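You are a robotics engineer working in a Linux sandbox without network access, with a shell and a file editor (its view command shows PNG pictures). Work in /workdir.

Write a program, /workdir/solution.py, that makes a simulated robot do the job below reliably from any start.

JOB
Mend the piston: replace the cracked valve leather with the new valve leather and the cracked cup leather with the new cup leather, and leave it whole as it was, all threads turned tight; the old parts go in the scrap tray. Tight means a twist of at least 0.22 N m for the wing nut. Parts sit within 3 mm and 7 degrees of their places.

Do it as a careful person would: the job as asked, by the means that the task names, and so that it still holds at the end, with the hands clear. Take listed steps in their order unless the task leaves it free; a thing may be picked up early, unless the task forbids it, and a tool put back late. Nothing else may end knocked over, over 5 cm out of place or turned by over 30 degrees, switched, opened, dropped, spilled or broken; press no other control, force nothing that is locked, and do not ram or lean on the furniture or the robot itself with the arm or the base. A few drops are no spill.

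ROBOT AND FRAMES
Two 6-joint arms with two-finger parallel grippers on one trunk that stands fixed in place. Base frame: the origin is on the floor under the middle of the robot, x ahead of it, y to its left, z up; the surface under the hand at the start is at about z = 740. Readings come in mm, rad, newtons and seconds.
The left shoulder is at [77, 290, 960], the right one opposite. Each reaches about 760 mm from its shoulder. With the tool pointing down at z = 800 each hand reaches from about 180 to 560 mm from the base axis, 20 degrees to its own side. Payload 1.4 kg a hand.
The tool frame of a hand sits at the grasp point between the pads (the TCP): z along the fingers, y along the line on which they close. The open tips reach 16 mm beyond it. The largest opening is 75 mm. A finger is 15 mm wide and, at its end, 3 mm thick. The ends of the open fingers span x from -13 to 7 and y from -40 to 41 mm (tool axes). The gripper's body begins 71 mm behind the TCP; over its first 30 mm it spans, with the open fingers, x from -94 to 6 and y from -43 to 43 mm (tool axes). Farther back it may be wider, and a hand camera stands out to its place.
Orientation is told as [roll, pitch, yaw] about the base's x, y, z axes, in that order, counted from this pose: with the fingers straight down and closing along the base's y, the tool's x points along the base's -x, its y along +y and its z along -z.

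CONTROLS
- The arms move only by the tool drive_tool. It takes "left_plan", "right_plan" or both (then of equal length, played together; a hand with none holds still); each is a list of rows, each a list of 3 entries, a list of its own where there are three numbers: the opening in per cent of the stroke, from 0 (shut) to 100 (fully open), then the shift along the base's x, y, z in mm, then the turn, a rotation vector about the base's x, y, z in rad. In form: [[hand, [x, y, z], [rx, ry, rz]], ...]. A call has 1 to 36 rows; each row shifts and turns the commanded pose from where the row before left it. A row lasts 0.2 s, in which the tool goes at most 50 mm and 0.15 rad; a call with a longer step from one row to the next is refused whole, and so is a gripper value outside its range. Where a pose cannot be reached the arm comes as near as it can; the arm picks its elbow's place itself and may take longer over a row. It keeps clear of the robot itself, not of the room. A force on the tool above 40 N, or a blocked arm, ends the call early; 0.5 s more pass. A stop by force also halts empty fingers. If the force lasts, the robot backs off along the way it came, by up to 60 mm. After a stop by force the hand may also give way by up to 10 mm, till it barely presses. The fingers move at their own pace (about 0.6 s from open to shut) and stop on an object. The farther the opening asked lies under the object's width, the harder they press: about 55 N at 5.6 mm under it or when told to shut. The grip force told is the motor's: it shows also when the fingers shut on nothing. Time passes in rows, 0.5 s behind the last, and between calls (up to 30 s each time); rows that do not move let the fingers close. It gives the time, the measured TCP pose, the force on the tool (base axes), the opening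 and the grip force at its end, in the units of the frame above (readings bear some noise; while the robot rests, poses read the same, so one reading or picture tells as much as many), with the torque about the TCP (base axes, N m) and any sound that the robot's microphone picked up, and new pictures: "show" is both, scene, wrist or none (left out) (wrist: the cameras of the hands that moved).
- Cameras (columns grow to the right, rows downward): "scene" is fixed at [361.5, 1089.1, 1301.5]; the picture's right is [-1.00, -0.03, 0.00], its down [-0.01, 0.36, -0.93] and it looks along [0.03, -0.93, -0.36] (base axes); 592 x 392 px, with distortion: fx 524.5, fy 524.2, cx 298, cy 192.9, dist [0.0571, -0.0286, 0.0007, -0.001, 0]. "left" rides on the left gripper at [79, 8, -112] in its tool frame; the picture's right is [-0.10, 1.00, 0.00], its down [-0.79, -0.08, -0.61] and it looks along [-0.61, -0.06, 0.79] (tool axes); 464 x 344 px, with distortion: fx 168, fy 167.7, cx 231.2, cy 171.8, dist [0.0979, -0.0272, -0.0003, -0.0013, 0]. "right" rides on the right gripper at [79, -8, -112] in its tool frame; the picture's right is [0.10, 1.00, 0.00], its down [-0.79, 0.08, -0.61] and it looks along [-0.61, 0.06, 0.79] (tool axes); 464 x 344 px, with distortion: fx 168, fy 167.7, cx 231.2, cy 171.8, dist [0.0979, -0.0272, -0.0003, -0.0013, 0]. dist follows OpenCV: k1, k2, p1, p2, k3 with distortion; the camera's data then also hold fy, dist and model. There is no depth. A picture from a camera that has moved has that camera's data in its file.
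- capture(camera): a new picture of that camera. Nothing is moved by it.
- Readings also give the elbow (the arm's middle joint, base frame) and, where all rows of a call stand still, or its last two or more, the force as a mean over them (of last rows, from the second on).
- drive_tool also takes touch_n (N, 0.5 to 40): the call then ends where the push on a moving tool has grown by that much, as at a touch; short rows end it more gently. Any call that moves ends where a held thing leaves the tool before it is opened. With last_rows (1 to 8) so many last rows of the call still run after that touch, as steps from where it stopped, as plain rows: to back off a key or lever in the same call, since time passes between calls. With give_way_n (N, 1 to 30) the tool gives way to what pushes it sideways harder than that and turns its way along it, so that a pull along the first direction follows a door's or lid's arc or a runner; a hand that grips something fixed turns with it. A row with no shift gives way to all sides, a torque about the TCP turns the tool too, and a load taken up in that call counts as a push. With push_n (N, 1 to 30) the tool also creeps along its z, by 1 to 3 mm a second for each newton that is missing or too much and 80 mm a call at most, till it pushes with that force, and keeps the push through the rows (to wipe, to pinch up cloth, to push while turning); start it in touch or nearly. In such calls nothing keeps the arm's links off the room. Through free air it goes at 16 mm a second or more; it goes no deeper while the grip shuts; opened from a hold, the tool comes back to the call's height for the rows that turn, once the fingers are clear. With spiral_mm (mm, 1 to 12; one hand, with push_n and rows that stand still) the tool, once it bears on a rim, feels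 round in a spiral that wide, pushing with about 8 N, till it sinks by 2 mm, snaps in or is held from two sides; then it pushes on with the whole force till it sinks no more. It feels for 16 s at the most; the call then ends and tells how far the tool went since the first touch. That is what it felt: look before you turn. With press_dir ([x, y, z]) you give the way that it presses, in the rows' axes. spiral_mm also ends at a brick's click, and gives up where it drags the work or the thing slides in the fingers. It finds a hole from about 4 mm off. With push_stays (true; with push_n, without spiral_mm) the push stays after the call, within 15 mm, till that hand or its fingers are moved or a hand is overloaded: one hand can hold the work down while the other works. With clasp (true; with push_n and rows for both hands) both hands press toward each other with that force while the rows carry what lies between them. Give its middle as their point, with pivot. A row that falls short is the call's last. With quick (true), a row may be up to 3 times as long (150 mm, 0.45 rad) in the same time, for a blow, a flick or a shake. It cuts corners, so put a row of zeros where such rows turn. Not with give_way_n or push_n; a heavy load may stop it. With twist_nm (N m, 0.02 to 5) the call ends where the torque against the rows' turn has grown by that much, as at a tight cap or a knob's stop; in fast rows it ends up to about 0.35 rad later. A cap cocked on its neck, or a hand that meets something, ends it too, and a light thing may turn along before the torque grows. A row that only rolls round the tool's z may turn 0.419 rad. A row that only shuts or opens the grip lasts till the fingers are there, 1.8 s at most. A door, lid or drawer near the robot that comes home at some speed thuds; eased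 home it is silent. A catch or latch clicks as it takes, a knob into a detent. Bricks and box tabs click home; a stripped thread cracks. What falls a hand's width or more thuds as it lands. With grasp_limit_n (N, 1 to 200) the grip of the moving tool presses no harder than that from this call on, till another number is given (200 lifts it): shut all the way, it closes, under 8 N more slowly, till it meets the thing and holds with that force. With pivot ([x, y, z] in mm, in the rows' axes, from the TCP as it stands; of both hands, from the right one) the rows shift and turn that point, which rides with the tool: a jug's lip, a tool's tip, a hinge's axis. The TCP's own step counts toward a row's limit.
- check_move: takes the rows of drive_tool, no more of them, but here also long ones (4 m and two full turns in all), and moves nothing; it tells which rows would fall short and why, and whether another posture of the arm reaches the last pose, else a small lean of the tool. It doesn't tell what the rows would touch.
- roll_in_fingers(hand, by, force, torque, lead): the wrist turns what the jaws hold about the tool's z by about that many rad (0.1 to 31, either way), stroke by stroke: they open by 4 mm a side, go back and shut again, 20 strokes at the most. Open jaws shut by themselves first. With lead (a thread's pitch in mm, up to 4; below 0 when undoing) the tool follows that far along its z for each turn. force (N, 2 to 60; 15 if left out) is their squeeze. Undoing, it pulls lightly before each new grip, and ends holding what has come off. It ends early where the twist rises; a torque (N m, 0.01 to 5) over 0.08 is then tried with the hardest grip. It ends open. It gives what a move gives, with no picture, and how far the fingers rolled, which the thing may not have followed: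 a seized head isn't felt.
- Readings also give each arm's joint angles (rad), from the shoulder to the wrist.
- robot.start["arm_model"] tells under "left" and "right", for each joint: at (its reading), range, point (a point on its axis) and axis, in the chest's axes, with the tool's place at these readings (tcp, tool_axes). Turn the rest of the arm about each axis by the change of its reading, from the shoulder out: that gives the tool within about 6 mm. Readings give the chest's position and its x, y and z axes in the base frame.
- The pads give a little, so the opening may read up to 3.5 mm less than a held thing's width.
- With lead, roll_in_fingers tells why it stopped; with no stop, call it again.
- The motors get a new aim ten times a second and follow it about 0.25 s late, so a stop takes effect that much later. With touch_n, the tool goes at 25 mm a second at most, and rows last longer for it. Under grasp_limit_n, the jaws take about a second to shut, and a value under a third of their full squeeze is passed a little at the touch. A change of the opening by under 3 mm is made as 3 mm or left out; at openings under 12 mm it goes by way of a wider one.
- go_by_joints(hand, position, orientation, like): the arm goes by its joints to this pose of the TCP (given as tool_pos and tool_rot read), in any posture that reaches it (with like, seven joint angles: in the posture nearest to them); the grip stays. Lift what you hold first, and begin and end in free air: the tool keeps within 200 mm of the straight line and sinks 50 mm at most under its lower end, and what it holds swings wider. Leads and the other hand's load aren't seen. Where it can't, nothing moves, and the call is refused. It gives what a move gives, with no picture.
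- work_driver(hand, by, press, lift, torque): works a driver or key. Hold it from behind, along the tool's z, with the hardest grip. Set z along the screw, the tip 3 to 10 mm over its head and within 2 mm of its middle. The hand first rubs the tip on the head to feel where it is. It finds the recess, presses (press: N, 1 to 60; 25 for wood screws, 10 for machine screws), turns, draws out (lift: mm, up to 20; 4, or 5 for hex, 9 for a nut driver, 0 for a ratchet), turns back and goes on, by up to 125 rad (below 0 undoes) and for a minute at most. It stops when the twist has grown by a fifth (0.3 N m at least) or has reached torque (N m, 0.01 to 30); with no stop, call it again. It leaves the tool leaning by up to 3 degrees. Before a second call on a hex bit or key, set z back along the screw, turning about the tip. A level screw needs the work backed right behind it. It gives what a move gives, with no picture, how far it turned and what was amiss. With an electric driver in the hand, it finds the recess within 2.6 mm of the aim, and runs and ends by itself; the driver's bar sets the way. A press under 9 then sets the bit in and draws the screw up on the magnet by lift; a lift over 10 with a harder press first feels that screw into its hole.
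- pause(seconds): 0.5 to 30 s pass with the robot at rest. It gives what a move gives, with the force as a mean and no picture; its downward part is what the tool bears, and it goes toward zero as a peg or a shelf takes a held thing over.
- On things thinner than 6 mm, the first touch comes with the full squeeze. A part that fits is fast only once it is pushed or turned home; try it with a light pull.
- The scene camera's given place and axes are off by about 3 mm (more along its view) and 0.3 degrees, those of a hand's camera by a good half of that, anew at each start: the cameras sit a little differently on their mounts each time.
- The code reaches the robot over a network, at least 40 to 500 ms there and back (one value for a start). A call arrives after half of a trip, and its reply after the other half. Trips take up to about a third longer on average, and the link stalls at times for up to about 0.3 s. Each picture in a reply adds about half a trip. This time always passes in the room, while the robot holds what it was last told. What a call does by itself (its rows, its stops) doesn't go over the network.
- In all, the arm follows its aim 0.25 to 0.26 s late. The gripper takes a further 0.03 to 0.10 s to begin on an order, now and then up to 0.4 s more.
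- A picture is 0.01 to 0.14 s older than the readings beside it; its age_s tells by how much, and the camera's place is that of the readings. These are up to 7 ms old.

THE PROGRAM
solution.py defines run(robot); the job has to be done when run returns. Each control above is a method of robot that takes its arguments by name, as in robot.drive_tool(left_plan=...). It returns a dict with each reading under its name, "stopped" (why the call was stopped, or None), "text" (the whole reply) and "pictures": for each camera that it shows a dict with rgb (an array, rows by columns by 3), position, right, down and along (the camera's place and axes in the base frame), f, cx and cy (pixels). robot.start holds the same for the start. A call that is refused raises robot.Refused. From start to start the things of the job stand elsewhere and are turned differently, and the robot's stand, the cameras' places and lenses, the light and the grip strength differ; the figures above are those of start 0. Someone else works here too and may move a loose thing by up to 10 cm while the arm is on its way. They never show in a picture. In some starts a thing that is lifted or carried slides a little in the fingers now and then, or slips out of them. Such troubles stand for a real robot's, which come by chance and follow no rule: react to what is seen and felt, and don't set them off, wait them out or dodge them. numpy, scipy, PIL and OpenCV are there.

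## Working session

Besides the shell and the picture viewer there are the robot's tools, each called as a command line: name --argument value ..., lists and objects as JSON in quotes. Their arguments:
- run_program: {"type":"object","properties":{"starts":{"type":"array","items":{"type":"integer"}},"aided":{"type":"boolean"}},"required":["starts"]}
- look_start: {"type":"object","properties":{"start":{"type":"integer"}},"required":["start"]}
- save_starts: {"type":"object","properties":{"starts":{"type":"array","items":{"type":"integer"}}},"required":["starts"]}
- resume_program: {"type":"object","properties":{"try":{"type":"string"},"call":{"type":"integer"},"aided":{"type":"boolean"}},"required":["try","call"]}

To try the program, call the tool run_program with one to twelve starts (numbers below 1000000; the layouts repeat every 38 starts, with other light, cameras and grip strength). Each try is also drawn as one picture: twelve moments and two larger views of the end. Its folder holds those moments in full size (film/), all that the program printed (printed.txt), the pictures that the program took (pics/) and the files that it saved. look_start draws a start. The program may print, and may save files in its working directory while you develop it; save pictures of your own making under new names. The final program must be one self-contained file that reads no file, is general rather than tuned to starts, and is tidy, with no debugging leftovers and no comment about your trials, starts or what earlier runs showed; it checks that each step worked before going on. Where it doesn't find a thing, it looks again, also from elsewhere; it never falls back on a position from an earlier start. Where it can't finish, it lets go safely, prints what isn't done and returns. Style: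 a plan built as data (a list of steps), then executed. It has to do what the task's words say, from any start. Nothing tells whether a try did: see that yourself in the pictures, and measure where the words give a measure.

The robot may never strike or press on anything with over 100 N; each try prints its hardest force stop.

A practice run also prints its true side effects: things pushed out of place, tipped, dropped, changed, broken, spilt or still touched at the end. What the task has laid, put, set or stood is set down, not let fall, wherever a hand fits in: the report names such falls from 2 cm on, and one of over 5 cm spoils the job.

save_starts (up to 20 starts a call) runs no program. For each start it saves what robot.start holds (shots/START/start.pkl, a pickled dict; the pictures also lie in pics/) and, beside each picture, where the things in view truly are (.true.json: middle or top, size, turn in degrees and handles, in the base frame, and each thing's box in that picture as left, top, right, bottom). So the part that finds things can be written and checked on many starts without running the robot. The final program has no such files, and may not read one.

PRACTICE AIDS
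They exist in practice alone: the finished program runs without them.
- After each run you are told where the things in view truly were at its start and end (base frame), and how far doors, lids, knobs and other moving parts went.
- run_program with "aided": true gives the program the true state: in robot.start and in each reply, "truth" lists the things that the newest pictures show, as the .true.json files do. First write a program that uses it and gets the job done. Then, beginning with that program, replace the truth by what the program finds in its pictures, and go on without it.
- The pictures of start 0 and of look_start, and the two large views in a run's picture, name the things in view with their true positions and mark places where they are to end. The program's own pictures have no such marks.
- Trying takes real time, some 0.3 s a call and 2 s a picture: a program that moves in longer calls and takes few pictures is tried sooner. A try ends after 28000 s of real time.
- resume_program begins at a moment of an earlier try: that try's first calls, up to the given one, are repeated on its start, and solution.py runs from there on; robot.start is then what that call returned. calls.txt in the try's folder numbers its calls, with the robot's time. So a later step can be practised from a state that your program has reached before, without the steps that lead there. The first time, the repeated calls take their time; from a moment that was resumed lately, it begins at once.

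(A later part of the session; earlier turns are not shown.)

```bash
cd /workdir && ls && wc -l src/*.py dev/*.py && cat src/a_geometry.py src/b_edges.py
```

```text
dev
pics
runs
shots
solution.py
src
src_old
start0
tmp
  145 src/a_geometry.py
  248 src/b_edges.py
  182 src/c_things.py
  207 src/d_scene.py
  176 src/e_arm.py
   58 dev/bundle.py
   24 dev/ex1.py
   49 dev/ex2.py
   74 dev/ex3.py
   21 dev/ex4.py
   94 dev/ex5.py
   29 dev/ex6.py
   22 dev/ex_base.py
   31 dev/ex_head.py
   36 dev/kin.py
   50 dev/log.py
    3 dev/sub.py
   25 dev/vis0.py
   91 dev/vis1.py
 1565 total
"""Mends the pump piston: takes it apart, scraps the cracked leathers and builds it up with the new ones.

The arms' readings are millimetres and degrees off, so the hand cameras locate the hands: outlines of known
things are fitted to the edges in each picture, and a Kalman filter learns each arm's error from these fits.
Lengths are in mm, angles in rad, forces in N.
"""
from dataclasses import dataclass
from functools import cache

import cv2
import numpy as np
from scipy.spatial.transform import Rotation


class Trouble(Exception):
    """A step cannot be finished."""


# ---------------------------------------------------------------- geometry

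UP = np.array([0., 0., 1.])
FINGERS_DOWN = np.diag([-1., 1., -1.])
YAWS = np.arange(24) * np.pi / 12
norm = np.linalg.norm


def unit(v):
    return v / (norm(v, axis=-1, keepdims=True) + 1e-12)


def turn(vector):
    return Rotation.from_rotvec(vector).as_matrix()


def turn_vector(matrix):
    return Rotation.from_matrix(matrix).as_rotvec()


def wrap(angle, period=2 * np.pi):
    return (angle + period / 2) % period - period / 2


def grip_axes(yaw, pitch):
    """Tool axes with the fingers closing level and pointing down, their tips swung by pitch towards yaw."""
    return turn(yaw * UP) @ turn([0, -pitch, 0]) @ FINGERS_DOWN


class Pose:
    """A place p and axes R. pose @ other chains poses, pose(points) moves points, pose + v shifts it."""

    def __init__(self, p, R=None):
        self.p = np.array(p, float)
        self.R = np.eye(3) if R is None else R

    def __call__(self, points):
        return np.asarray(points, float) @ self.R.T + self.p

    def __matmul__(self, other):
        return Pose(self(other.p), self.R @ other.R)

    def __add__(self, shift):
        return Pose(self.p + shift, self.R)

    def inverse(self):
        return Pose(-self.p @ self.R, self.R.T)

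    def nudged(self, twist):
        return Pose(self.p + twist[:3], turn(twist[3:]) @ self.R)

    def twist_to(self, other):
        return np.r_[other.p - self.p, turn_vector(other.R @ self.R.T)]

    def swung(self, pivot, vector):
        """This pose turned by a rotation vector about a point."""
        rotation = turn(vector)
        return Pose(pivot + rotation @ (self.p - pivot), rotation @ self.R)

    @property
    def yaw(self):
        return np.arctan2(-self.R[0, 1], self.R[1, 1])

    @property
    def tilt(self):
        return np.arccos(np.clip(self.R[2, 2], -1, 1))


class Kinematics:
    """Forward and inverse kinematics of one arm, from robot.start["arm_model"]."""
    JOINTS = [0, 1, 3, 4, 5, 6]

    def __init__(self, model, chest):
        self.at = np.array(model["at"])[self.JOINTS]
        self.low, self.high = np.array(model["range"])[self.JOINTS].T
        self.points = np.array(model["point"])[self.JOINTS] + chest
        self.axes = unit(np.array(model["axis"])[self.JOINTS])
        self.skews = np.array([np.cross(np.eye(3), axis) for axis in self.axes])
        self.tool = Pose(np.array(model["tcp"]) + chest, turn(turn_vector(np.array(model["tool_axes"]).T)))
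        wrist = self.points[5] + self.axes[5] * ((self.points[4] - self.points[5]) @ self.axes[5])
        self.wrist = self.tool.inverse()(wrist)
        self.lengths = norm(np.diff([*self.points[1:4], wrist], axis=0), axis=1)
        self.rest = self.posture(self.tool)[0]
        self.senses = np.sign(self.posture(self.forward(self.at + .01)[0])[0] - self.rest)

    def forward(self, angles):
        """The tool's pose and Jacobian."""
        link, axes, points = Pose([0, 0, 0]), [], []
        for angle, point, axis, skew in zip(angles - self.at, self.points, self.axes, self.skews):
            axes.append(link.R @ axis)
            points.append(link(point))
            rotation = np.eye(3) + np.sin(angle) * skew + (1 - np.cos(angle)) * skew @ skew
            link = link @ Pose(point - rotation @ point, rotation)
        tool = link @ self.tool
        return tool, np.c_[np.cross(axes, tool.p - np.array(points)), axes].T

    def posture(self, pose):
        """Joint angles, but for their zeros and senses, and by how much the arm could stretch farther."""
        wrist = pose(self.wrist)
        bearing = self.bearing(wrist)
        nod, lean, roll = Rotation.from_matrix(turn(-bearing * UP) @ pose.R @ FINGERS_DOWN).as_euler("YXZ")
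        upper, fore, hand = self.lengths
        out = norm((wrist - self.points[0])[:2]) - norm((self.points[1] - self.points[0])[:2]) + hand * np.sin(nod)
        up = wrist[2] - self.points[1, 2] + hand * np.cos(nod)
        elbow = np.arccos(np.clip((out ** 2 + up ** 2 - upper ** 2 - fore ** 2) / (2 * upper * fore), -1, 1))
        shoulder = np.arctan2(out, up) - np.arctan2(fore * np.sin(elbow), upper + fore * np.cos(elbow))
        angles = np.array([bearing, shoulder, elbow, nod - shoulder - elbow, lean, roll])
        return angles, upper + fore - np.hypot(out, up)

    def inverse(self, pose):
        """The joint angles for a pose, and roughly how many mm are left to the limits of reach."""
        angles, stretch = self.posture(pose)
        angles = self.at + self.senses * wrap(angles - self.rest)
        return angles, min(stretch, 200 * np.minimum(angles - self.low, self.high - angles).min())

    def nearest(self, pose):
        """Joint angles well inside their ranges that come near to a pose."""
        angles = self.inverse(pose)[0]
        angles[2] = max(angles[2], self.at[2] - self.rest[2] + .25)
        return np.clip(angles, self.low + .03, self.high - .03)

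    def bearing(self, point):
        """The direction in which the arm reaches out to a point."""
        x, y = point[:2] - self.points[0, :2]
        return np.arctan2(y, x)


# ---------------------------------------------------------------- edges in pictures

# How a thing differs from what lies beside it: weights on log brightness, log red/green and log green/blue.
GREEN, RED, RUDDY = (-.15, -1., -.2), (0., .6, -.4), (-.3, 1.5, 0.)
STEEL, PALE, BRASS = (.5, .3, 0.), (.3, -1.5, .5), (0., .3, .5)
TAN, GREY, DARK = (.15, -.4, .9), (-.1, -.3, -.6), (-.5, 0., -.3)
SHADED, ANY = (-.5, 0., 0.), (0., 0., 0.)


class Edges:
    """Samples of an outline: point, tangent, outward direction and contrast; a view adds where they show."""

    def __init__(self, **columns):
        self.__dict__.update(columns)

    @classmethod
    def along(cls, points, tangents, outward, contrast):
        columns = np.broadcast_arrays(*(np.asarray(c, float) for c in (points, tangents, outward, contrast)))
        return cls(**dict(zip(("point", "tangent", "outward", "contrast"), columns)))

    @classmethod
    def join(cls, pieces):
        return cls(**{name: np.concatenate([vars(piece)[name] for piece in pieces]) for name in vars(pieces[0])})

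    def __getitem__(self, which):
        return Edges(**{name: column[which] for name, column in vars(self).items()})

    def __len__(self):
        return len(self.point)


def ring(radius, z, contrast, count=32, centre=(0, 0)):
    angles = np.arange(count) * 2 * np.pi / count
    outward = np.c_[np.cos(angles), np.sin(angles), np.zeros(count)]
    return Edges.along(np.r_[centre, z] + radius * outward, np.cross(UP, outward), outward, contrast)


def frame(half_x, half_y, z, contrast, corner=4, count=20):
    sides = []
    for outward in np.array([(1, 0, 0), (0, 1, 0), (-1, 0, 0), (0, -1, 0)]):
        tangent = np.cross(UP, outward)
        distance, half = (half_x, half_y) if outward[0] else (half_y, half_x)
        points = z * UP + distance * outward + np.linspace(corner - half, half - corner, count)[:, None] * tangent
        sides.append(Edges.along(points, tangent, outward, contrast))
    return Edges.join(sides)


def facing(edges, eye):
    return ((eye - edges.point) * edges.outward).sum(1) > 0


def silhouette(foot, top, eye):
    """The outline of an upright solid: the foot of the walls that face the eye, the top of the others."""
    return Edges.join([foot[facing(foot, eye)], top[~facing(top, eye)]])


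def turned(*profile):
    """The corners of a solid of revolution, given by (radius, z) pairs."""
    return np.concatenate([ring(radius, z, ANY, 36).point for radius, z in profile])


def hull_outline(solids, eye, contrast):
    """The outline of joined convex solids, each given by its corners."""
    sight = unit(solids[0].mean(0) - eye)
    screen = np.linalg.svd(sight[None])[2][1:].T
    pieces = []
    for corners in solids:
        rays = corners - eye
        hull = cv2.convexHull(np.float32(rays @ screen / (rays @ sight)[:, None]), returnPoints=False)[:, 0]
        loop = corners[np.r_[hull, hull[0]]]
        steps = np.diff(loop, axis=0)
        lengths = np.r_[0, np.cumsum(norm(steps @ screen, axis=1))]
        stations = np.arange(1.5, lengths[-1], 3.)
        points = np.stack([np.interp(stations, lengths, column) for column in loop.T], -1)
        tangents = unit(steps[np.searchsorted(lengths, stations) - 1])
        outward = unit(np.cross(tangents, points - eye))
        outward *= np.sign(outward[0] @ (points[0] - corners.mean(0)))
        pieces.append(Edges.along(points, tangents, outward, contrast))
    edges = Edges.join(pieces)
    return edges[np.all([((edges.point - eye) @ piece.outward.T).max(1) > -.1 for piece in pieces], 0)]


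def behind_drum(points, eye, radius, foot, top):
    """Which points are hidden from the eye by an upright cylinder round the z axis."""
    rays = eye - points
    first, last = np.sort(np.clip((np.array([[foot], [top]]) - points[:, 2]) / (rays[:, 2] + 1e-9), 0, 1), 0)
    nearest = np.clip(-(points * rays)[:, :2].sum(1) / ((rays[:, :2] ** 2).sum(1) + 1e-9), first, last)
    return (norm((points + nearest[:, None] * rays)[:, :2], axis=1) < radius) & (last > 0)


def tones(rgb):
    red, green, blue = np.moveaxis(np.log(rgb + 8), -1, 0)
    return np.stack([(red + green) / 2, red - green, green - blue], -1)


def finger_outline(opening):
    """The fingers' edges as the hand camera sees them, in the tool frame."""
    back_z, front_z = np.arange(14., -40, -4), np.arange(10., -33, -6)
    thickness = np.interp(-back_z, [-14, -10, 14, 18, 38], [1.8, 2.6, 5.5, 6.55, 13.3])
    pad = np.interp(-front_z, [-10, 2, 32], [-.45, -.7, .15])
    pieces = []
    for side in (-1, 1):
        back = np.c_[7 + .065 * (16 - back_z), side * (opening / 2 + thickness), back_z]
        front = np.c_[-3 - .75 * (16 - front_z), side * (opening / 2 + pad), front_z]
        pieces += [Edges.along(back, unit(np.gradient(back, axis=0)), (0, side, 0), DARK),
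                   Edges.along(front, unit(np.gradient(front, axis=0)), (0, -side, 0), DARK),
                   Edges.along([(5.7, side * (opening / 2 + 1.3), 16)] * 3, (0, 1, 0), (1, 0, 0), DARK)]
    return Edges.join(pieces)


class View:
    """A hand camera's picture. eye is the camera's pose, as well as it is known."""
    FINGER_HULL = np.array([(7, 0, 16), (7, 2, 16), (-3, 0, 16), (12, 20, -48), (12, 28, -64), (-60, 0, -60)])

    def __init__(self, picture, mount, opening):
        self.rgb = np.asarray(picture["rgb"], np.float32)
        self.focal = np.array([picture["f"], picture.get("fy", picture["f"])])
        self.centre = np.array([picture["cx"], picture["cy"]])
        self.distortion = picture.get("dist", np.zeros(5))
        self.eye = mount
        self.agreements = {}
        hand = np.zeros(self.rgb.shape[:2], np.uint8)
        solids = [(self.FINGER_HULL + (0, opening / 2, 0)) * (1, side, 1) for side in (-1, 1)]
        solids.append([(12, y, z) for y in (-66, 66) for z in (-60, -120)])
        for solid in solids:
            cv2.fillConvexPoly(hand, cv2.convexHull(self.project(solid).round().astype(np.int32)), 1)
        hand[[0, -1]] = hand[:, [0, -1]] = 1
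        self.room = cv2.distanceTransform(1 - hand, cv2.DIST_L2, 3)

    def project(self, points):
        x, y, depth = np.moveaxis((np.asarray(points) - self.eye.p) @ self.eye.R, -1, 0)
        x, y = x / np.maximum(depth, 1e-3), y / np.maximum(depth, 1e-3)
        k1, k2, p1, p2, k3 = self.distortion
        r2 = np.minimum(x * x + y * y, 3.5)
        gain = 1 + r2 * (k1 + r2 * (k2 + r2 * k3)) + np.clip(2 * (p1 * y + p2 * x), -.1, .1)
        return np.stack([x * gain + p2 * r2, y * gain + p1 * r2], -1) * self.focal + self.centre

    @staticmethod
    def sample(image, pixels):
        pixels = np.clip(pixels, -9, 9999).astype(np.float32)
        return cv2.remap(image, pixels[..., 0], pixels[..., 1], cv2.INTER_LINEAR, borderMode=cv2.BORDER_REPLICATE)

    def place(self, edges, pose, margin=3.):
        """The samples of a thing at this pose that lie in the picture, clear of the hand, with pixels and normals."""
        edges = edges[:]
        edges.pixel = self.project(pose(edges.point))
        tangent = unit(self.project(pose(edges.point + .1 * edges.tangent)) - edges.pixel)
        outward = self.project(pose(edges.point + .1 * edges.outward)) - edges.pixel
        edges.normal = tangent[:, ::-1] * (-1, 1)
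        edges.normal[(edges.normal * outward).sum(1) < 0] *= -1
        return edges[self.sample(self.room, edges.pixel[None])[0] >= margin] if len(edges) else edges

    def scan(self, edges, reach):
        """Along each sample's normal in half pixels: offsets, strength of an edge of its kind there, colours."""
        offsets = np.arange(-reach - 3, reach + 3.1, .5)
        line = edges.pixel[:, None] + offsets[:, None] * edges.normal[:, None]
        aside = (edges.normal[:, ::-1] * (-1, 1))[:, None]
        colours = sum(self.sample(self.rgb, line + k * aside) for k in (-1, 0, 1)) / 3
        tone = tones(colours)
        steps = tone[:, 3:-9] - tone[:, 9:-3]
        strength = np.where(edges.contrast.any(1)[:, None], (steps * edges.contrast[:, None]).sum(-1),
                            norm(steps * (.6, 1.5, 1.), axis=-1))
        return offsets[6:-6], strength, colours

    def match(self, edges, reach):
        """Notes for each placed sample the edge found within reach, and how clear it is (0 to 1)."""
        offsets, strength, colours = self.scan(edges, reach)
        rows = np.arange(len(edges))
        best = (strength * np.exp(-.5 * (offsets / reach) ** 2)).argmax(1)
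        near = colours[rows[:, None], best[:, None] + np.arange(13)]
        level = (near * (near[:, 1:4].mean(1) - near[:, 9:12].mean(1))[:, None]).sum(-1)
        slope = level[:, :-3] - level[:, 3:]
        peak = slope[:, 1:-1].argmax(1) + 1
        before, at, after = (slope[rows, peak + k] for k in (-1, 0, 1))
        fine = peak - 4.5 + np.clip(.5 * (before - after) / (before - 2 * at + after - 1e-6), -1, 1)
        edges.found = edges.pixel + (offsets[best] + fine / 2)[:, None] * edges.normal
        edges.clarity = np.clip((strength[rows, best] - .03) / .12, 0, 1)
        return edges

    def misfit(self, edges, pose):
        """The matched samples' distances from their edges in pixels, and how a twist of the thing changes them."""
        points = pose(edges.point)
        probes = points + .01 * np.r_[np.zeros((1, 3)), np.eye(3)][:, None]
        distance = ((self.project(probes) - edges.found) * edges.normal).sum(-1)
        slope = (distance[1:] - distance[0]).T / .01
        return distance[0], np.c_[slope, np.cross(points - pose.p, slope)]

    def agreement(self, edges, pose):
        """The share of the matched samples that lie on a clear edge."""
        return float(np.mean(edges.clarity * np.exp(-.5 * (self.misfit(edges, pose)[0] / .8) ** 2)))

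    def fit(self, outline, guess, leeway, reaches=(5, 3, 2), margin=3.):
        """The pose near the guess at which outline(pose) fits best, its agreement and the number of samples seen.

        leeway tells how far the guess may be off: three shifts and three turns.
        """
        pose, stiffness = guess, np.diag(1. / np.square(leeway))
        for reach in reaches:
            edges = self.place(outline(pose), pose, margin)
            if len(edges) < 10:
                return guess, 0., 0
            self.match(edges, reach)
            for tolerance in (.5, .3, .2):
                distance, jacobian = self.misfit(edges, pose)
                weighted = jacobian.T * 4 * edges.clarity / (1 + (distance / (tolerance * reach)) ** 2)
                pose = pose.nudged(-np.linalg.solve(weighted @ jacobian + stiffness,
                                                    weighted @ distance + stiffness @ guess.twist_to(pose)))
        return pose, self.agreement(edges, pose), len(edges)

    def best_swing(self, edges, span):
        """The turn of the camera, of up to span pixels, that lays the placed samples on edges best."""
        offsets, strength, _ = self.scan(edges, 2 * span)
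        x, y = ((edges.pixel - self.centre) / self.focal).T
        flow = np.array([[x * y, 1 + y * y], [-1 - x * x, -x * y], [y, -x]])
        steps = np.linspace(-span, span, 2 * int(min(span, 14)) + 1)
        swings = np.stack(np.meshgrid(steps, steps, np.linspace(-span, span, 9)), -1).reshape(-1, 3)
        index = (swings @ (flow * edges.normal.T).sum(1) - offsets[0]) * 2
        index = np.clip(index.round().astype(int), 0, len(offsets) - 1)
        score = np.clip(strength, 0, .25)[np.arange(len(edges)), index].mean(1)
        return self.eye.R @ swings[(score - .004 * norm(swings, axis=1) / span).argmax()] / self.focal[0]

    def candidates(self, outline, yaws, blur, count):
        """Poses on the table at which a flat outline lies on edges of its kind, the likeliest first."""
        cell = max(blur / 2, 1.5)
        xs, ys = np.arange(*WORK_AREA[0], cell), np.arange(*WORK_AREA[1], cell)
        grid = np.stack(np.broadcast_arrays(xs[:, None], ys, TABLE + outline.point[0, 2]), -1)
        pixels = self.project(grid)
        tone = (tones(self.sample(self.rgb, pixels)) @ outline.contrast[0]).astype(np.float32)
        seen = self.sample(self.room, pixels) > 3
        slopes = [cv2.GaussianBlur(slope * seen, (0, 0), blur / cell) for slope in np.gradient(tone)]
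        scale = np.hypot(*slopes) + .05 * cell / blur
        half = int(norm(outline.point[:, :2], axis=1).max() / cell) + 1
        scores = []
        for yaw in yaws:
            cells = (outline.point @ turn(yaw * UP).T / cell).round().astype(int) + half
            kernel = np.zeros((2 * half + 1, 2 * half + 1, 3), np.float32)
            np.add.at(kernel, (cells[:, 0], cells[:, 1]), -outline.outward @ turn(yaw * UP).T)
            scores.append(sum(cv2.filter2D(slopes[k] / scale, -1, kernel[..., k], borderType=cv2.BORDER_CONSTANT)
                              for k in (0, 1)))
        score, which = np.max(scores, 0), np.argmax(scores, 0)
        poses = []
        for _ in range(count):
            i, j = np.unravel_index(score.argmax(), score.shape)
            poses.append(Pose([xs[i], ys[j], TABLE], turn(yaws[which[i, j]] * UP)))
            cv2.circle(score, (int(j), int(i)), int(15 / cell), -1e9, -1)
        return poses
```

```bash
cd /workdir && cat src/c_things.py src/d_scene.py
```

```text
# ---------------------------------------------------------------- the things of the job

TABLE = 740.
WORK_AREA = (170., 760.), (-480., 520.)
ROD_TOP, THREAD_TOP, THREAD_PITCH = 74., 65., 1.5
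PEGS = [(x, y) for x in (-42, 42) for y in (-85, 0, 85)]


class Thing:
    """Something on the table. Its pose is that of the middle of its underside; sure tells whether it holds."""
    name = ""
    pose = None
    sure = False

    def drums(self):
        """Upright cylinders (x, y, radius, foot, top) that hide what lies behind them."""
        return []

    def slabs(self):
        """Boxes (x, y, half length, half width, top) that make up the rest of its bulk."""
        return []

    def blocks(self):
        """Its bulk seen from above, in the base frame: (x, y, top, yaw, half length, half width, radius)."""
        return ([(*self.pose([x, y, top]), 0, 0, 0, radius) for x, y, radius, _, top in self.drums()]
                + [(*self.pose([x, y, top]), self.pose.yaw, *halves, 0) for x, y, *halves, top in self.slabs()])


class Stand(Thing):
    name, plan_view, blur = "piston's stand", frame(36, 50, 4, GREEN), 7.
    FOOT, TOP = frame(35.8, 49.8, .6, GREEN), frame(35.8, 49.8, 4, GREEN)
    SCREWS = [ring(4.3, 5.6, STEEL, 10, (x, y)) for x in (-26, 26) for y in (-40, 40)]

    def outline(self, eye):
        edges = Edges.join([silhouette(self.FOOT, self.TOP, eye)] + self.SCREWS)
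        return edges[~behind_drum(edges.point, eye, 22, 8, 30) & ~behind_drum(edges.point, eye, 30, 36, 60)]

    def drums(self):
        return [(0, 0, 23, 0, 24), (0, 0, 15, 24, 29), (0, 0, 5, 30, ROD_TOP)]

    def slabs(self):
        return [(0, 0, 36, 50, 5)]


class Tray(Thing):
    name, plan_view, blur = "scrap tray", frame(66, 88, 14, RED, 14), 9.
    FOOT, TOP = frame(58.8, 84.2, 3, RED, 14), frame(58.8, 84.2, 28, RED, 14)
    FLOOR = 4.

    def outline(self, eye):
        return silhouette(self.FOOT, self.TOP, eye)

    def slabs(self):
        walls = [[(56.5 * side, 0, 3.5, 85, 28), (0, 81.5 * side, 60, 3.5, 28)] for side in (-1, 1)]
        return [(0, 0, 60, 85, self.FLOOR), *walls[0], *walls[1]]

    def holds(self, part):
        return bool(np.all(abs(self.pose.inverse()(part.middle)) < (45, 70, 26)))


class Board(Thing):
    name, plan_view, blur = "peg board", frame(84, 126, 6, RUDDY), 5.
    FOOT, TOP = frame(82, 125, 1, RUDDY, count=28), frame(82, 125, 10, RUDDY, count=28)
    PEG_ENDS = [Edges.join([ring(13, z, PALE, 14, peg) for peg in PEGS]) for z in (10, 30)]

    def outline(self, eye):
        edges = silhouette(self.FOOT, self.TOP, eye)
        for x, y, radius, foot, top in self.drums():
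            edges = edges[~behind_drum(edges.point - (x, y, 0), eye - (x, y, 0), radius + 3, foot, top)]
        return Edges.join([edges, silhouette(*self.PEG_ENDS, eye)])

    def drums(self):
        return [(x, y, *size) for x, y in PEGS for size in ((13, 10, 29), (4, 30, 38))]

    def slabs(self):
        return [(0, 0, 82, 125, 10)]


@dataclass
class Grip:
    """Where the fingers take a part: its width there, that place's height on it, and how far they reach below."""
    width: float
    height: float
    depth: float


class Part(Thing):
    """A round part of the piston. In its place its underside is at level, and its hole begins bore above that."""
    bore = 0.
    flat_tilts = (0., np.pi)
    spins = (0.,)

    def __init__(self, name, contrast):
        self.name, self.contrast = name, contrast
        self.corners = np.concatenate(self.SOLIDS)
        self.radius, self.height = norm(self.corners[:, :2], axis=1).max(), self.corners[:, 2].max()
        self.plan_view = ring(self.radius, self.height / 2, contrast)

    @property
    def middle(self):
        return self.pose(self.height / 2 * UP)

    def resting(self, place, axes):
        """Its pose with these axes when it rests on a level surface, its middle over the place."""
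        middle = axes[:, 2] * (self.height / 2, self.height / 2, 0)
        return Pose(place - middle - (self.corners @ axes[2]).min() * UP, axes)

    def outline(self, eye):
        marks = self.TOP_MARKS if eye[2] > self.height else self.UNDER_MARKS
        return Edges.join([hull_outline(self.SOLIDS, eye, self.contrast)] + marks)

    def drums(self):
        return [(0, 0, self.radius, 0, self.height)]

    def blocks(self):
        return [(*self.middle[:2], self.pose(self.corners)[:, 2].max(), 0, 0, 0, self.radius)]

    def grips(self):
        """The ways to take it as it lies: a grip and the hand's yaw."""
        lean = np.arctan2(self.pose.R[1, 2], self.pose.R[0, 2])
        return [(self.GRIP, lean + yaw) for yaw in YAWS]


class ValveLeather(Part):
    level, squeeze, flat_tilts = 30., 25., (0.,)
    SOLIDS = [turned((24, 0), (24, 4))]
    TOP_MARKS, UNDER_MARKS = [ring(5.4, 4, ANY, 10)], [ring(5.4, 0, ANY, 10)]
    GRIP = Grip(48, 2, 6)


class CupLeather(Part):
    level, squeeze, bore = 41.5, 14., 10.5
    SOLIDS = [turned((28.5, 0), (28.5, 11.5), (27.6, 13.6), (25.5, 14.5))]
    TOP_MARKS, UNDER_MARKS = [ring(5.4, 14.5, ANY, 14)], [ring(5.4, 10.5, ANY, 10), ring(24.8, 0, ANY, 16)]
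    GRIP = Grip(57, 8, 6)


class Seat(Part):
    level, squeeze = 34., 40.
    SOLIDS = [turned((24.5, .3), (24.5, 16), (23, 18))]
    TOP_MARKS = [ring(21, 18, SHADED, 30), ring(8.5, 18, STEEL, 14), ring(5.3, 18, SHADED, 10)]
    UNDER_MARKS = [ring(5.3, 0, SHADED, 14)]
    GRIP = Grip(49, 8, 6)


class WingNut(Part):
    level, squeeze, flat_tilts = 56., 200., (0.,)
    spins = np.arange(8) * np.pi / 8
    WING = np.array([(x, y, z) for x, z in ((8, 3), (19.6, 6.5), (24, 15), (22, 24), (17.7, 22.6), (8, 14))
                     for y in (-2.3, 2.3)])
    SOLIDS = [turned((21.1, 0), (21.1, 3)), turned((8.9, 3), (8.9, 12.7)), WING, WING * (-1, 1, 1)]
    TOP_MARKS, UNDER_MARKS = [ring(8.9, 12.7, ANY, 14), ring(5.5, 12.7, SHADED, 12)], [ring(5.5, 0, SHADED, 14)]
    GRIP, HUB = Grip(42, 1.5, 5), Grip(17.5, 11.5, 5)

    def outline(self, eye):
        wings = hull_outline(self.SOLIDS[2:], eye, ANY)
        return Edges.join([super().outline(eye), wings[(abs(wings.point[:, 0]) > 10) & (eye[2] > self.height)]])

    def grips(self):
        if self.pose.tilt > .9:
            return super().grips()
        wings = np.arctan2(self.pose.R[1, 0], self.pose.R[0, 0])
        return [(self.HUB, wings), (self.HUB, wings + np.pi)]


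class Terrain:
    """The heights of things on the table."""

    def __init__(self, things):
        self.blocks = np.array([(0, 0, TABLE, 0, 0, 0, 1e4)] + [block for thing in things for block in thing.blocks()])

    def height(self, points, margin):
        """The top of the highest thing within margin of each point."""
        x, y, top, yaw, half_length, half_width, radius = self.blocks.T
        offset = (points[..., :1] - x + 1j * (points[..., 1:2] - y)) * np.exp(-1j * yaw)
        gap = np.hypot(np.maximum(abs(offset.real) - half_length, 0), np.maximum(abs(offset.imag) - half_width, 0))
        return np.where(gap <= radius + margin, top, 0).max(-1)

    def headroom(self, points, margin):
        return (points[..., 2] - self.height(points, margin)).min()


# ---------------------------------------------------------------- where the hands and things are

class Scene:
    """The things' poses, with a Kalman filter over both arms' errors and the places of stand, tray and board.

    An arm's error is made of joint offsets, a turn and a shift of the tool, a shift of the arm's foot, and a
    passing twist (play and sag) that fades as the arm moves on.
    """
    ARM_DOUBT = np.r_[[.008] * 6, [.06] * 3, [1.5] * 3, [2., 2., 5.], [1.2] * 3, [.005] * 3]
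    ARM = {"left": np.arange(21), "right": np.arange(21, 42)}
    UNKNOWN_PLACE = np.array([60., 60., .3])
    SNUG, LOOSE = [4., 4., .2, .003, .003, .15], [4., 4., 4., .2, .2, .2]

    def __init__(self, parts):
        self.parts = parts
        self.on_rod = {}
        self.in_hand = None
        self.stand, self.tray, self.board = self.landmarks = Stand(), Tray(), Board()
        self.slot = {mark: 42 + 3 * k + np.arange(3) for k, mark in enumerate(self.landmarks)}
        self.state = np.zeros(51)
        self.cov = np.diag(np.r_[self.ARM_DOUBT, self.ARM_DOUBT, np.tile(self.UNKNOWN_PLACE, 3)] ** 2)

    @staticmethod
    def error_model(arm, angles):
        tool, jacobian = arm.kinematics.forward(angles)
        zero = np.zeros((3, 3))
        return np.c_[jacobian, np.r_[zero, tool.R], np.r_[tool.R, zero], np.eye(6)[:, :3], np.eye(6)]

    def error(self, arm, angles):
        """The twist from the tool's read pose to its true one."""
        return self.error_model(arm, angles) @ self.state[self.ARM[arm.side]]

    def fade(self, arm, travel):
        """Forgets the passing part of an arm's error after its joints have moved by so much."""
        passing, kept = self.ARM[arm.side][-6:], .95 * np.exp(-travel / .5)
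        self.state[passing] *= kept
        self.cov[passing] *= kept
        self.cov[:, passing] *= kept
        self.cov[passing, passing] += (1 - kept ** 2) * self.ARM_DOUBT[-6:] ** 2

    def put(self, mark, pose):
        """Starts a landmark anew at a rough pose."""
        slot = self.slot[mark]
        self.state[slot] = np.r_[pose.p[:2], pose.yaw]
        self.cov[slot] = self.cov[:, slot] = 0
        self.cov[slot, slot] = self.UNKNOWN_PLACE ** 2
        mark.pose = Pose([*pose.p[:2], TABLE], turn(pose.yaw * UP))

    def mount(self, part, level, yaw=0.):
        """Notes that a part is on the rod."""
        self.on_rod[part] = Pose(level * UP, turn(yaw * UP))
        part.pose, part.sure = self.stand.pose and self.stand.pose @ self.on_rod[part], True

    def others(self, *things):
        return [thing for thing in (*self.landmarks, *self.parts) if thing.pose and thing not in things]

    def terrain(self, without=None):
        return Terrain(self.others(without, self.in_hand))

    def hidden(self, thing, points, eye):
        """Which points of a thing are hidden from the eye by other things."""
        hidden = np.zeros(len(points), bool)
        for other in self.others(thing):
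            inward = other.pose.inverse()
            local, local_eye = inward(points), inward(eye)
            for x, y, radius, foot, top in other.drums():
                hidden |= behind_drum(local - (x, y, 0), local_eye - (x, y, 0), radius + 1.5, foot, top - .5)
        return hidden

    def outline(self, thing, pose, view):
        edges = thing.outline(pose.inverse()(view.eye.p))
        return edges if thing is self.in_hand else edges[~self.hidden(thing, pose(edges.point), view.eye.p)]

    def locate(self, arm, view):
        """Learns from the landmarks in a picture just taken; sets view.eye and notes which of them are there."""
        own, model = self.ARM[arm.side], self.error_model(arm, arm.angles)
        marks = [mark for mark in self.landmarks if mark.pose]

        def adopt(state):
            view.eye = arm.reading.nudged(model @ state[own]) @ arm.mount
            for mark in self.landmarks:
                x, y, yaw = state[self.slot[mark]]
                mark.pose = mark.pose and Pose([x, y, TABLE], turn(yaw * UP))
            for part, place in self.on_rod.items():
                part.pose = self.stand.pose and self.stand.pose @ place
            if self.in_hand:
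                self.in_hand.pose = view.eye @ arm.mount.inverse() @ arm.hold

        def placed():
            samples = {mark: view.place(self.outline(mark, mark.pose, view), mark.pose) for mark in marks}
            return {mark: edges for mark, edges in samples.items() if len(edges) >= 12}

        for mark in (self.tray, self.board):
            self.cov[self.slot[mark], self.slot[mark]] += np.square([.3, .3, .002])
        prior = np.linalg.inv(self.cov)
        while True:
            state, information = self.state.copy(), prior
            adopt(state)
            seen = placed()
            if not seen:
                return
            doubt = np.sqrt(np.diag(model @ self.cov[np.ix_(own, own)] @ model.T)[3:].max())
            swing = view.best_swing(Edges.join(list(seen.values())), round(min(5 + 400 * doubt, 28)))
            view.eye = view.eye.nudged(np.r_[0, 0, 0, swing])
            for reach in (6, 4, 3, 2) if doubt > .02 else (4, 2.5, 2):
                seen = {mark: view.match(edges, reach) for mark, edges in placed().items()}
                for tolerance in (1., .4, .2):
                    adopt(state)
                    tool = (view.eye @ arm.mount.inverse()).p
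                    information, pull = prior.copy(), prior @ (state - self.state)
                    for mark, edges in seen.items():
                        distance, slope = view.misfit(edges, mark.pose)
                        jacobian = np.zeros((len(edges), len(state)))
                        jacobian[:, self.slot[mark]] = slope[:, [0, 1, 5]]
                        slope[:, 3:] += np.cross(mark.pose.p - tool, slope[:, :3])
                        jacobian[:, own] = -slope @ model
                        stray = ((edges.pixel - edges.found) * edges.normal).sum(1) if tolerance == 1 else distance
                        weights = (4 if mark is self.stand else 1) / (1 + (stray / (tolerance * reach)) ** 2)
                        weighted = jacobian.T * weights * edges.clarity
                        information += weighted @ jacobian
                        pull += weighted @ distance
                    state = state - np.linalg.solve(information, pull)
                adopt(state)
            agreements = {mark: view.agreement(edges, mark.pose) for mark, edges in seen.items()}
            view.agreements.update(agreements)
            worst = min(seen, key=agreements.get, default=None)
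            if worst is None or agreements[worst] >= SEEN:
                self.state, self.cov = state, np.linalg.inv(information)
                for mark, edges in seen.items():
                    mark.sure |= agreements[mark] > SURE and len(edges) > 35
                return
            marks.remove(worst)
            worst.sure &= len(seen[worst]) < 25

    def discover(self, mark, view):
        """Searches the whole picture for a landmark; tells whether it was found."""
        leeway = [20, 20, 20, .06, .06, .2]
        fits = [view.fit(lambda pose: self.outline(mark, pose, view), guess, leeway, (9, 6, 4, 3, 2))
                for yaws in np.radians(np.arange(-87, 90, 6)).reshape(5, -1)
                for guess in view.candidates(mark.plan_view, yaws, mark.blur, 2)]
        pose, agreement, count = max(fits, key=lambda fit: fit[1] * min(fit[2], 70))
        if agreement > SURE and count > 35:
            self.put(mark, pose)
        return agreement > SURE and count > 35

    def fit(self, part, view, guess, leeway, reaches=(6, 4, 2.5, 2)):
        """The part's pose near the guess, and its agreement, which is lowered where little of the part shows."""
        pose, agreement, count = view.fit(lambda pose: self.outline(part, pose, view), guess, leeway, reaches)
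        return pose, agreement * min(count / 40, 1)

    def refit(self, part, view, guess):
        """Fits a part at the guessed height and tilt, unless it fits clearly better at another."""
        snug, snug_agreement = self.fit(part, view, guess, self.SNUG)
        loose, agreement = self.fit(part, view, snug, self.LOOSE)
        return (loose, agreement - .1) if agreement - .1 > snug_agreement else (snug, snug_agreement)

    def flat_poses(self, part, view, middle, tilts, yaws):
        """The poses in which a part that shows at this point could lie flat on something."""
        terrain, ray = self.terrain(part), middle - view.eye.p
        for floor in TABLE + np.array([0., 4., 10., 30.]):
            place = middle + ray * (floor + part.height / 2 - middle[2]) / ray[2] - part.height / 2 * UP
            if terrain.height(place, 0) - 2 < floor < terrain.height(place, 6) + 2:
                yield from (part.resting(place, turn(yaw * UP) @ turn([tilt, 0, 0])) for tilt in tilts for yaw in yaws)

    def plainly_shown(self, part, view):
        edges = view.place(self.outline(part, part.pose, view), part.pose)
        return len(edges) >= 40 and unit(view.eye.p - part.pose.p)[2] > .5

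    def follow(self, part, view):
        """Fits a loose part near where it was."""
        tilts = [tilt for tilt in part.flat_tilts if abs(part.pose.tilt - tilt) < .4]
        flat = [self.refit(part, view, pose) for pose in self.flat_poses(part, view, part.middle, tilts, [part.pose.yaw])]
        pose, agreement = self.fit(part, view, part.pose, self.LOOSE)
        return max(flat + [(pose, agreement - .1)], key=second)

    def review(self, view):
        """Checks the loose parts that the picture should show."""
        for part in self.parts:
            if part.pose and part not in (*self.on_rod, self.in_hand) and self.plainly_shown(part, view):
                pose, agreement = self.follow(part, view)
                view.agreements[part] = agreement
                part.sure &= agreement > SEEN
                if part.sure:
                    part.pose = pose

    def seek(self, part, view):
        """Searches the whole picture for a part, lying in any way."""
        middles = [pose.p + part.height / 2 * UP for pose in view.candidates(part.plan_view, [0.], 5., 5)]
        taken = [other.middle for other in self.parts if other.sure and other.pose and other not in self.on_rod]
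        middles = [middle for middle in middles if all(norm(middle - other) > 35 for other in taken)]
        fits = [self.refit(part, view, pose) for middle in middles
                for pose in self.flat_poses(part, view, middle, part.flat_tilts, part.spins)]
        if part.pose:
            fits.append(self.follow(part, view))
        pose, agreement = max(fits, key=second, default=(None, 0))
        view.agreements[part] = agreement
        if agreement > SEEN + .1:
            part.pose, part.sure = pose, agreement > SURE + .1 and norm(pose.p - view.eye.p) < 240


SEEN, SURE = .3, .45


def second(pair):
    return pair[1]
```

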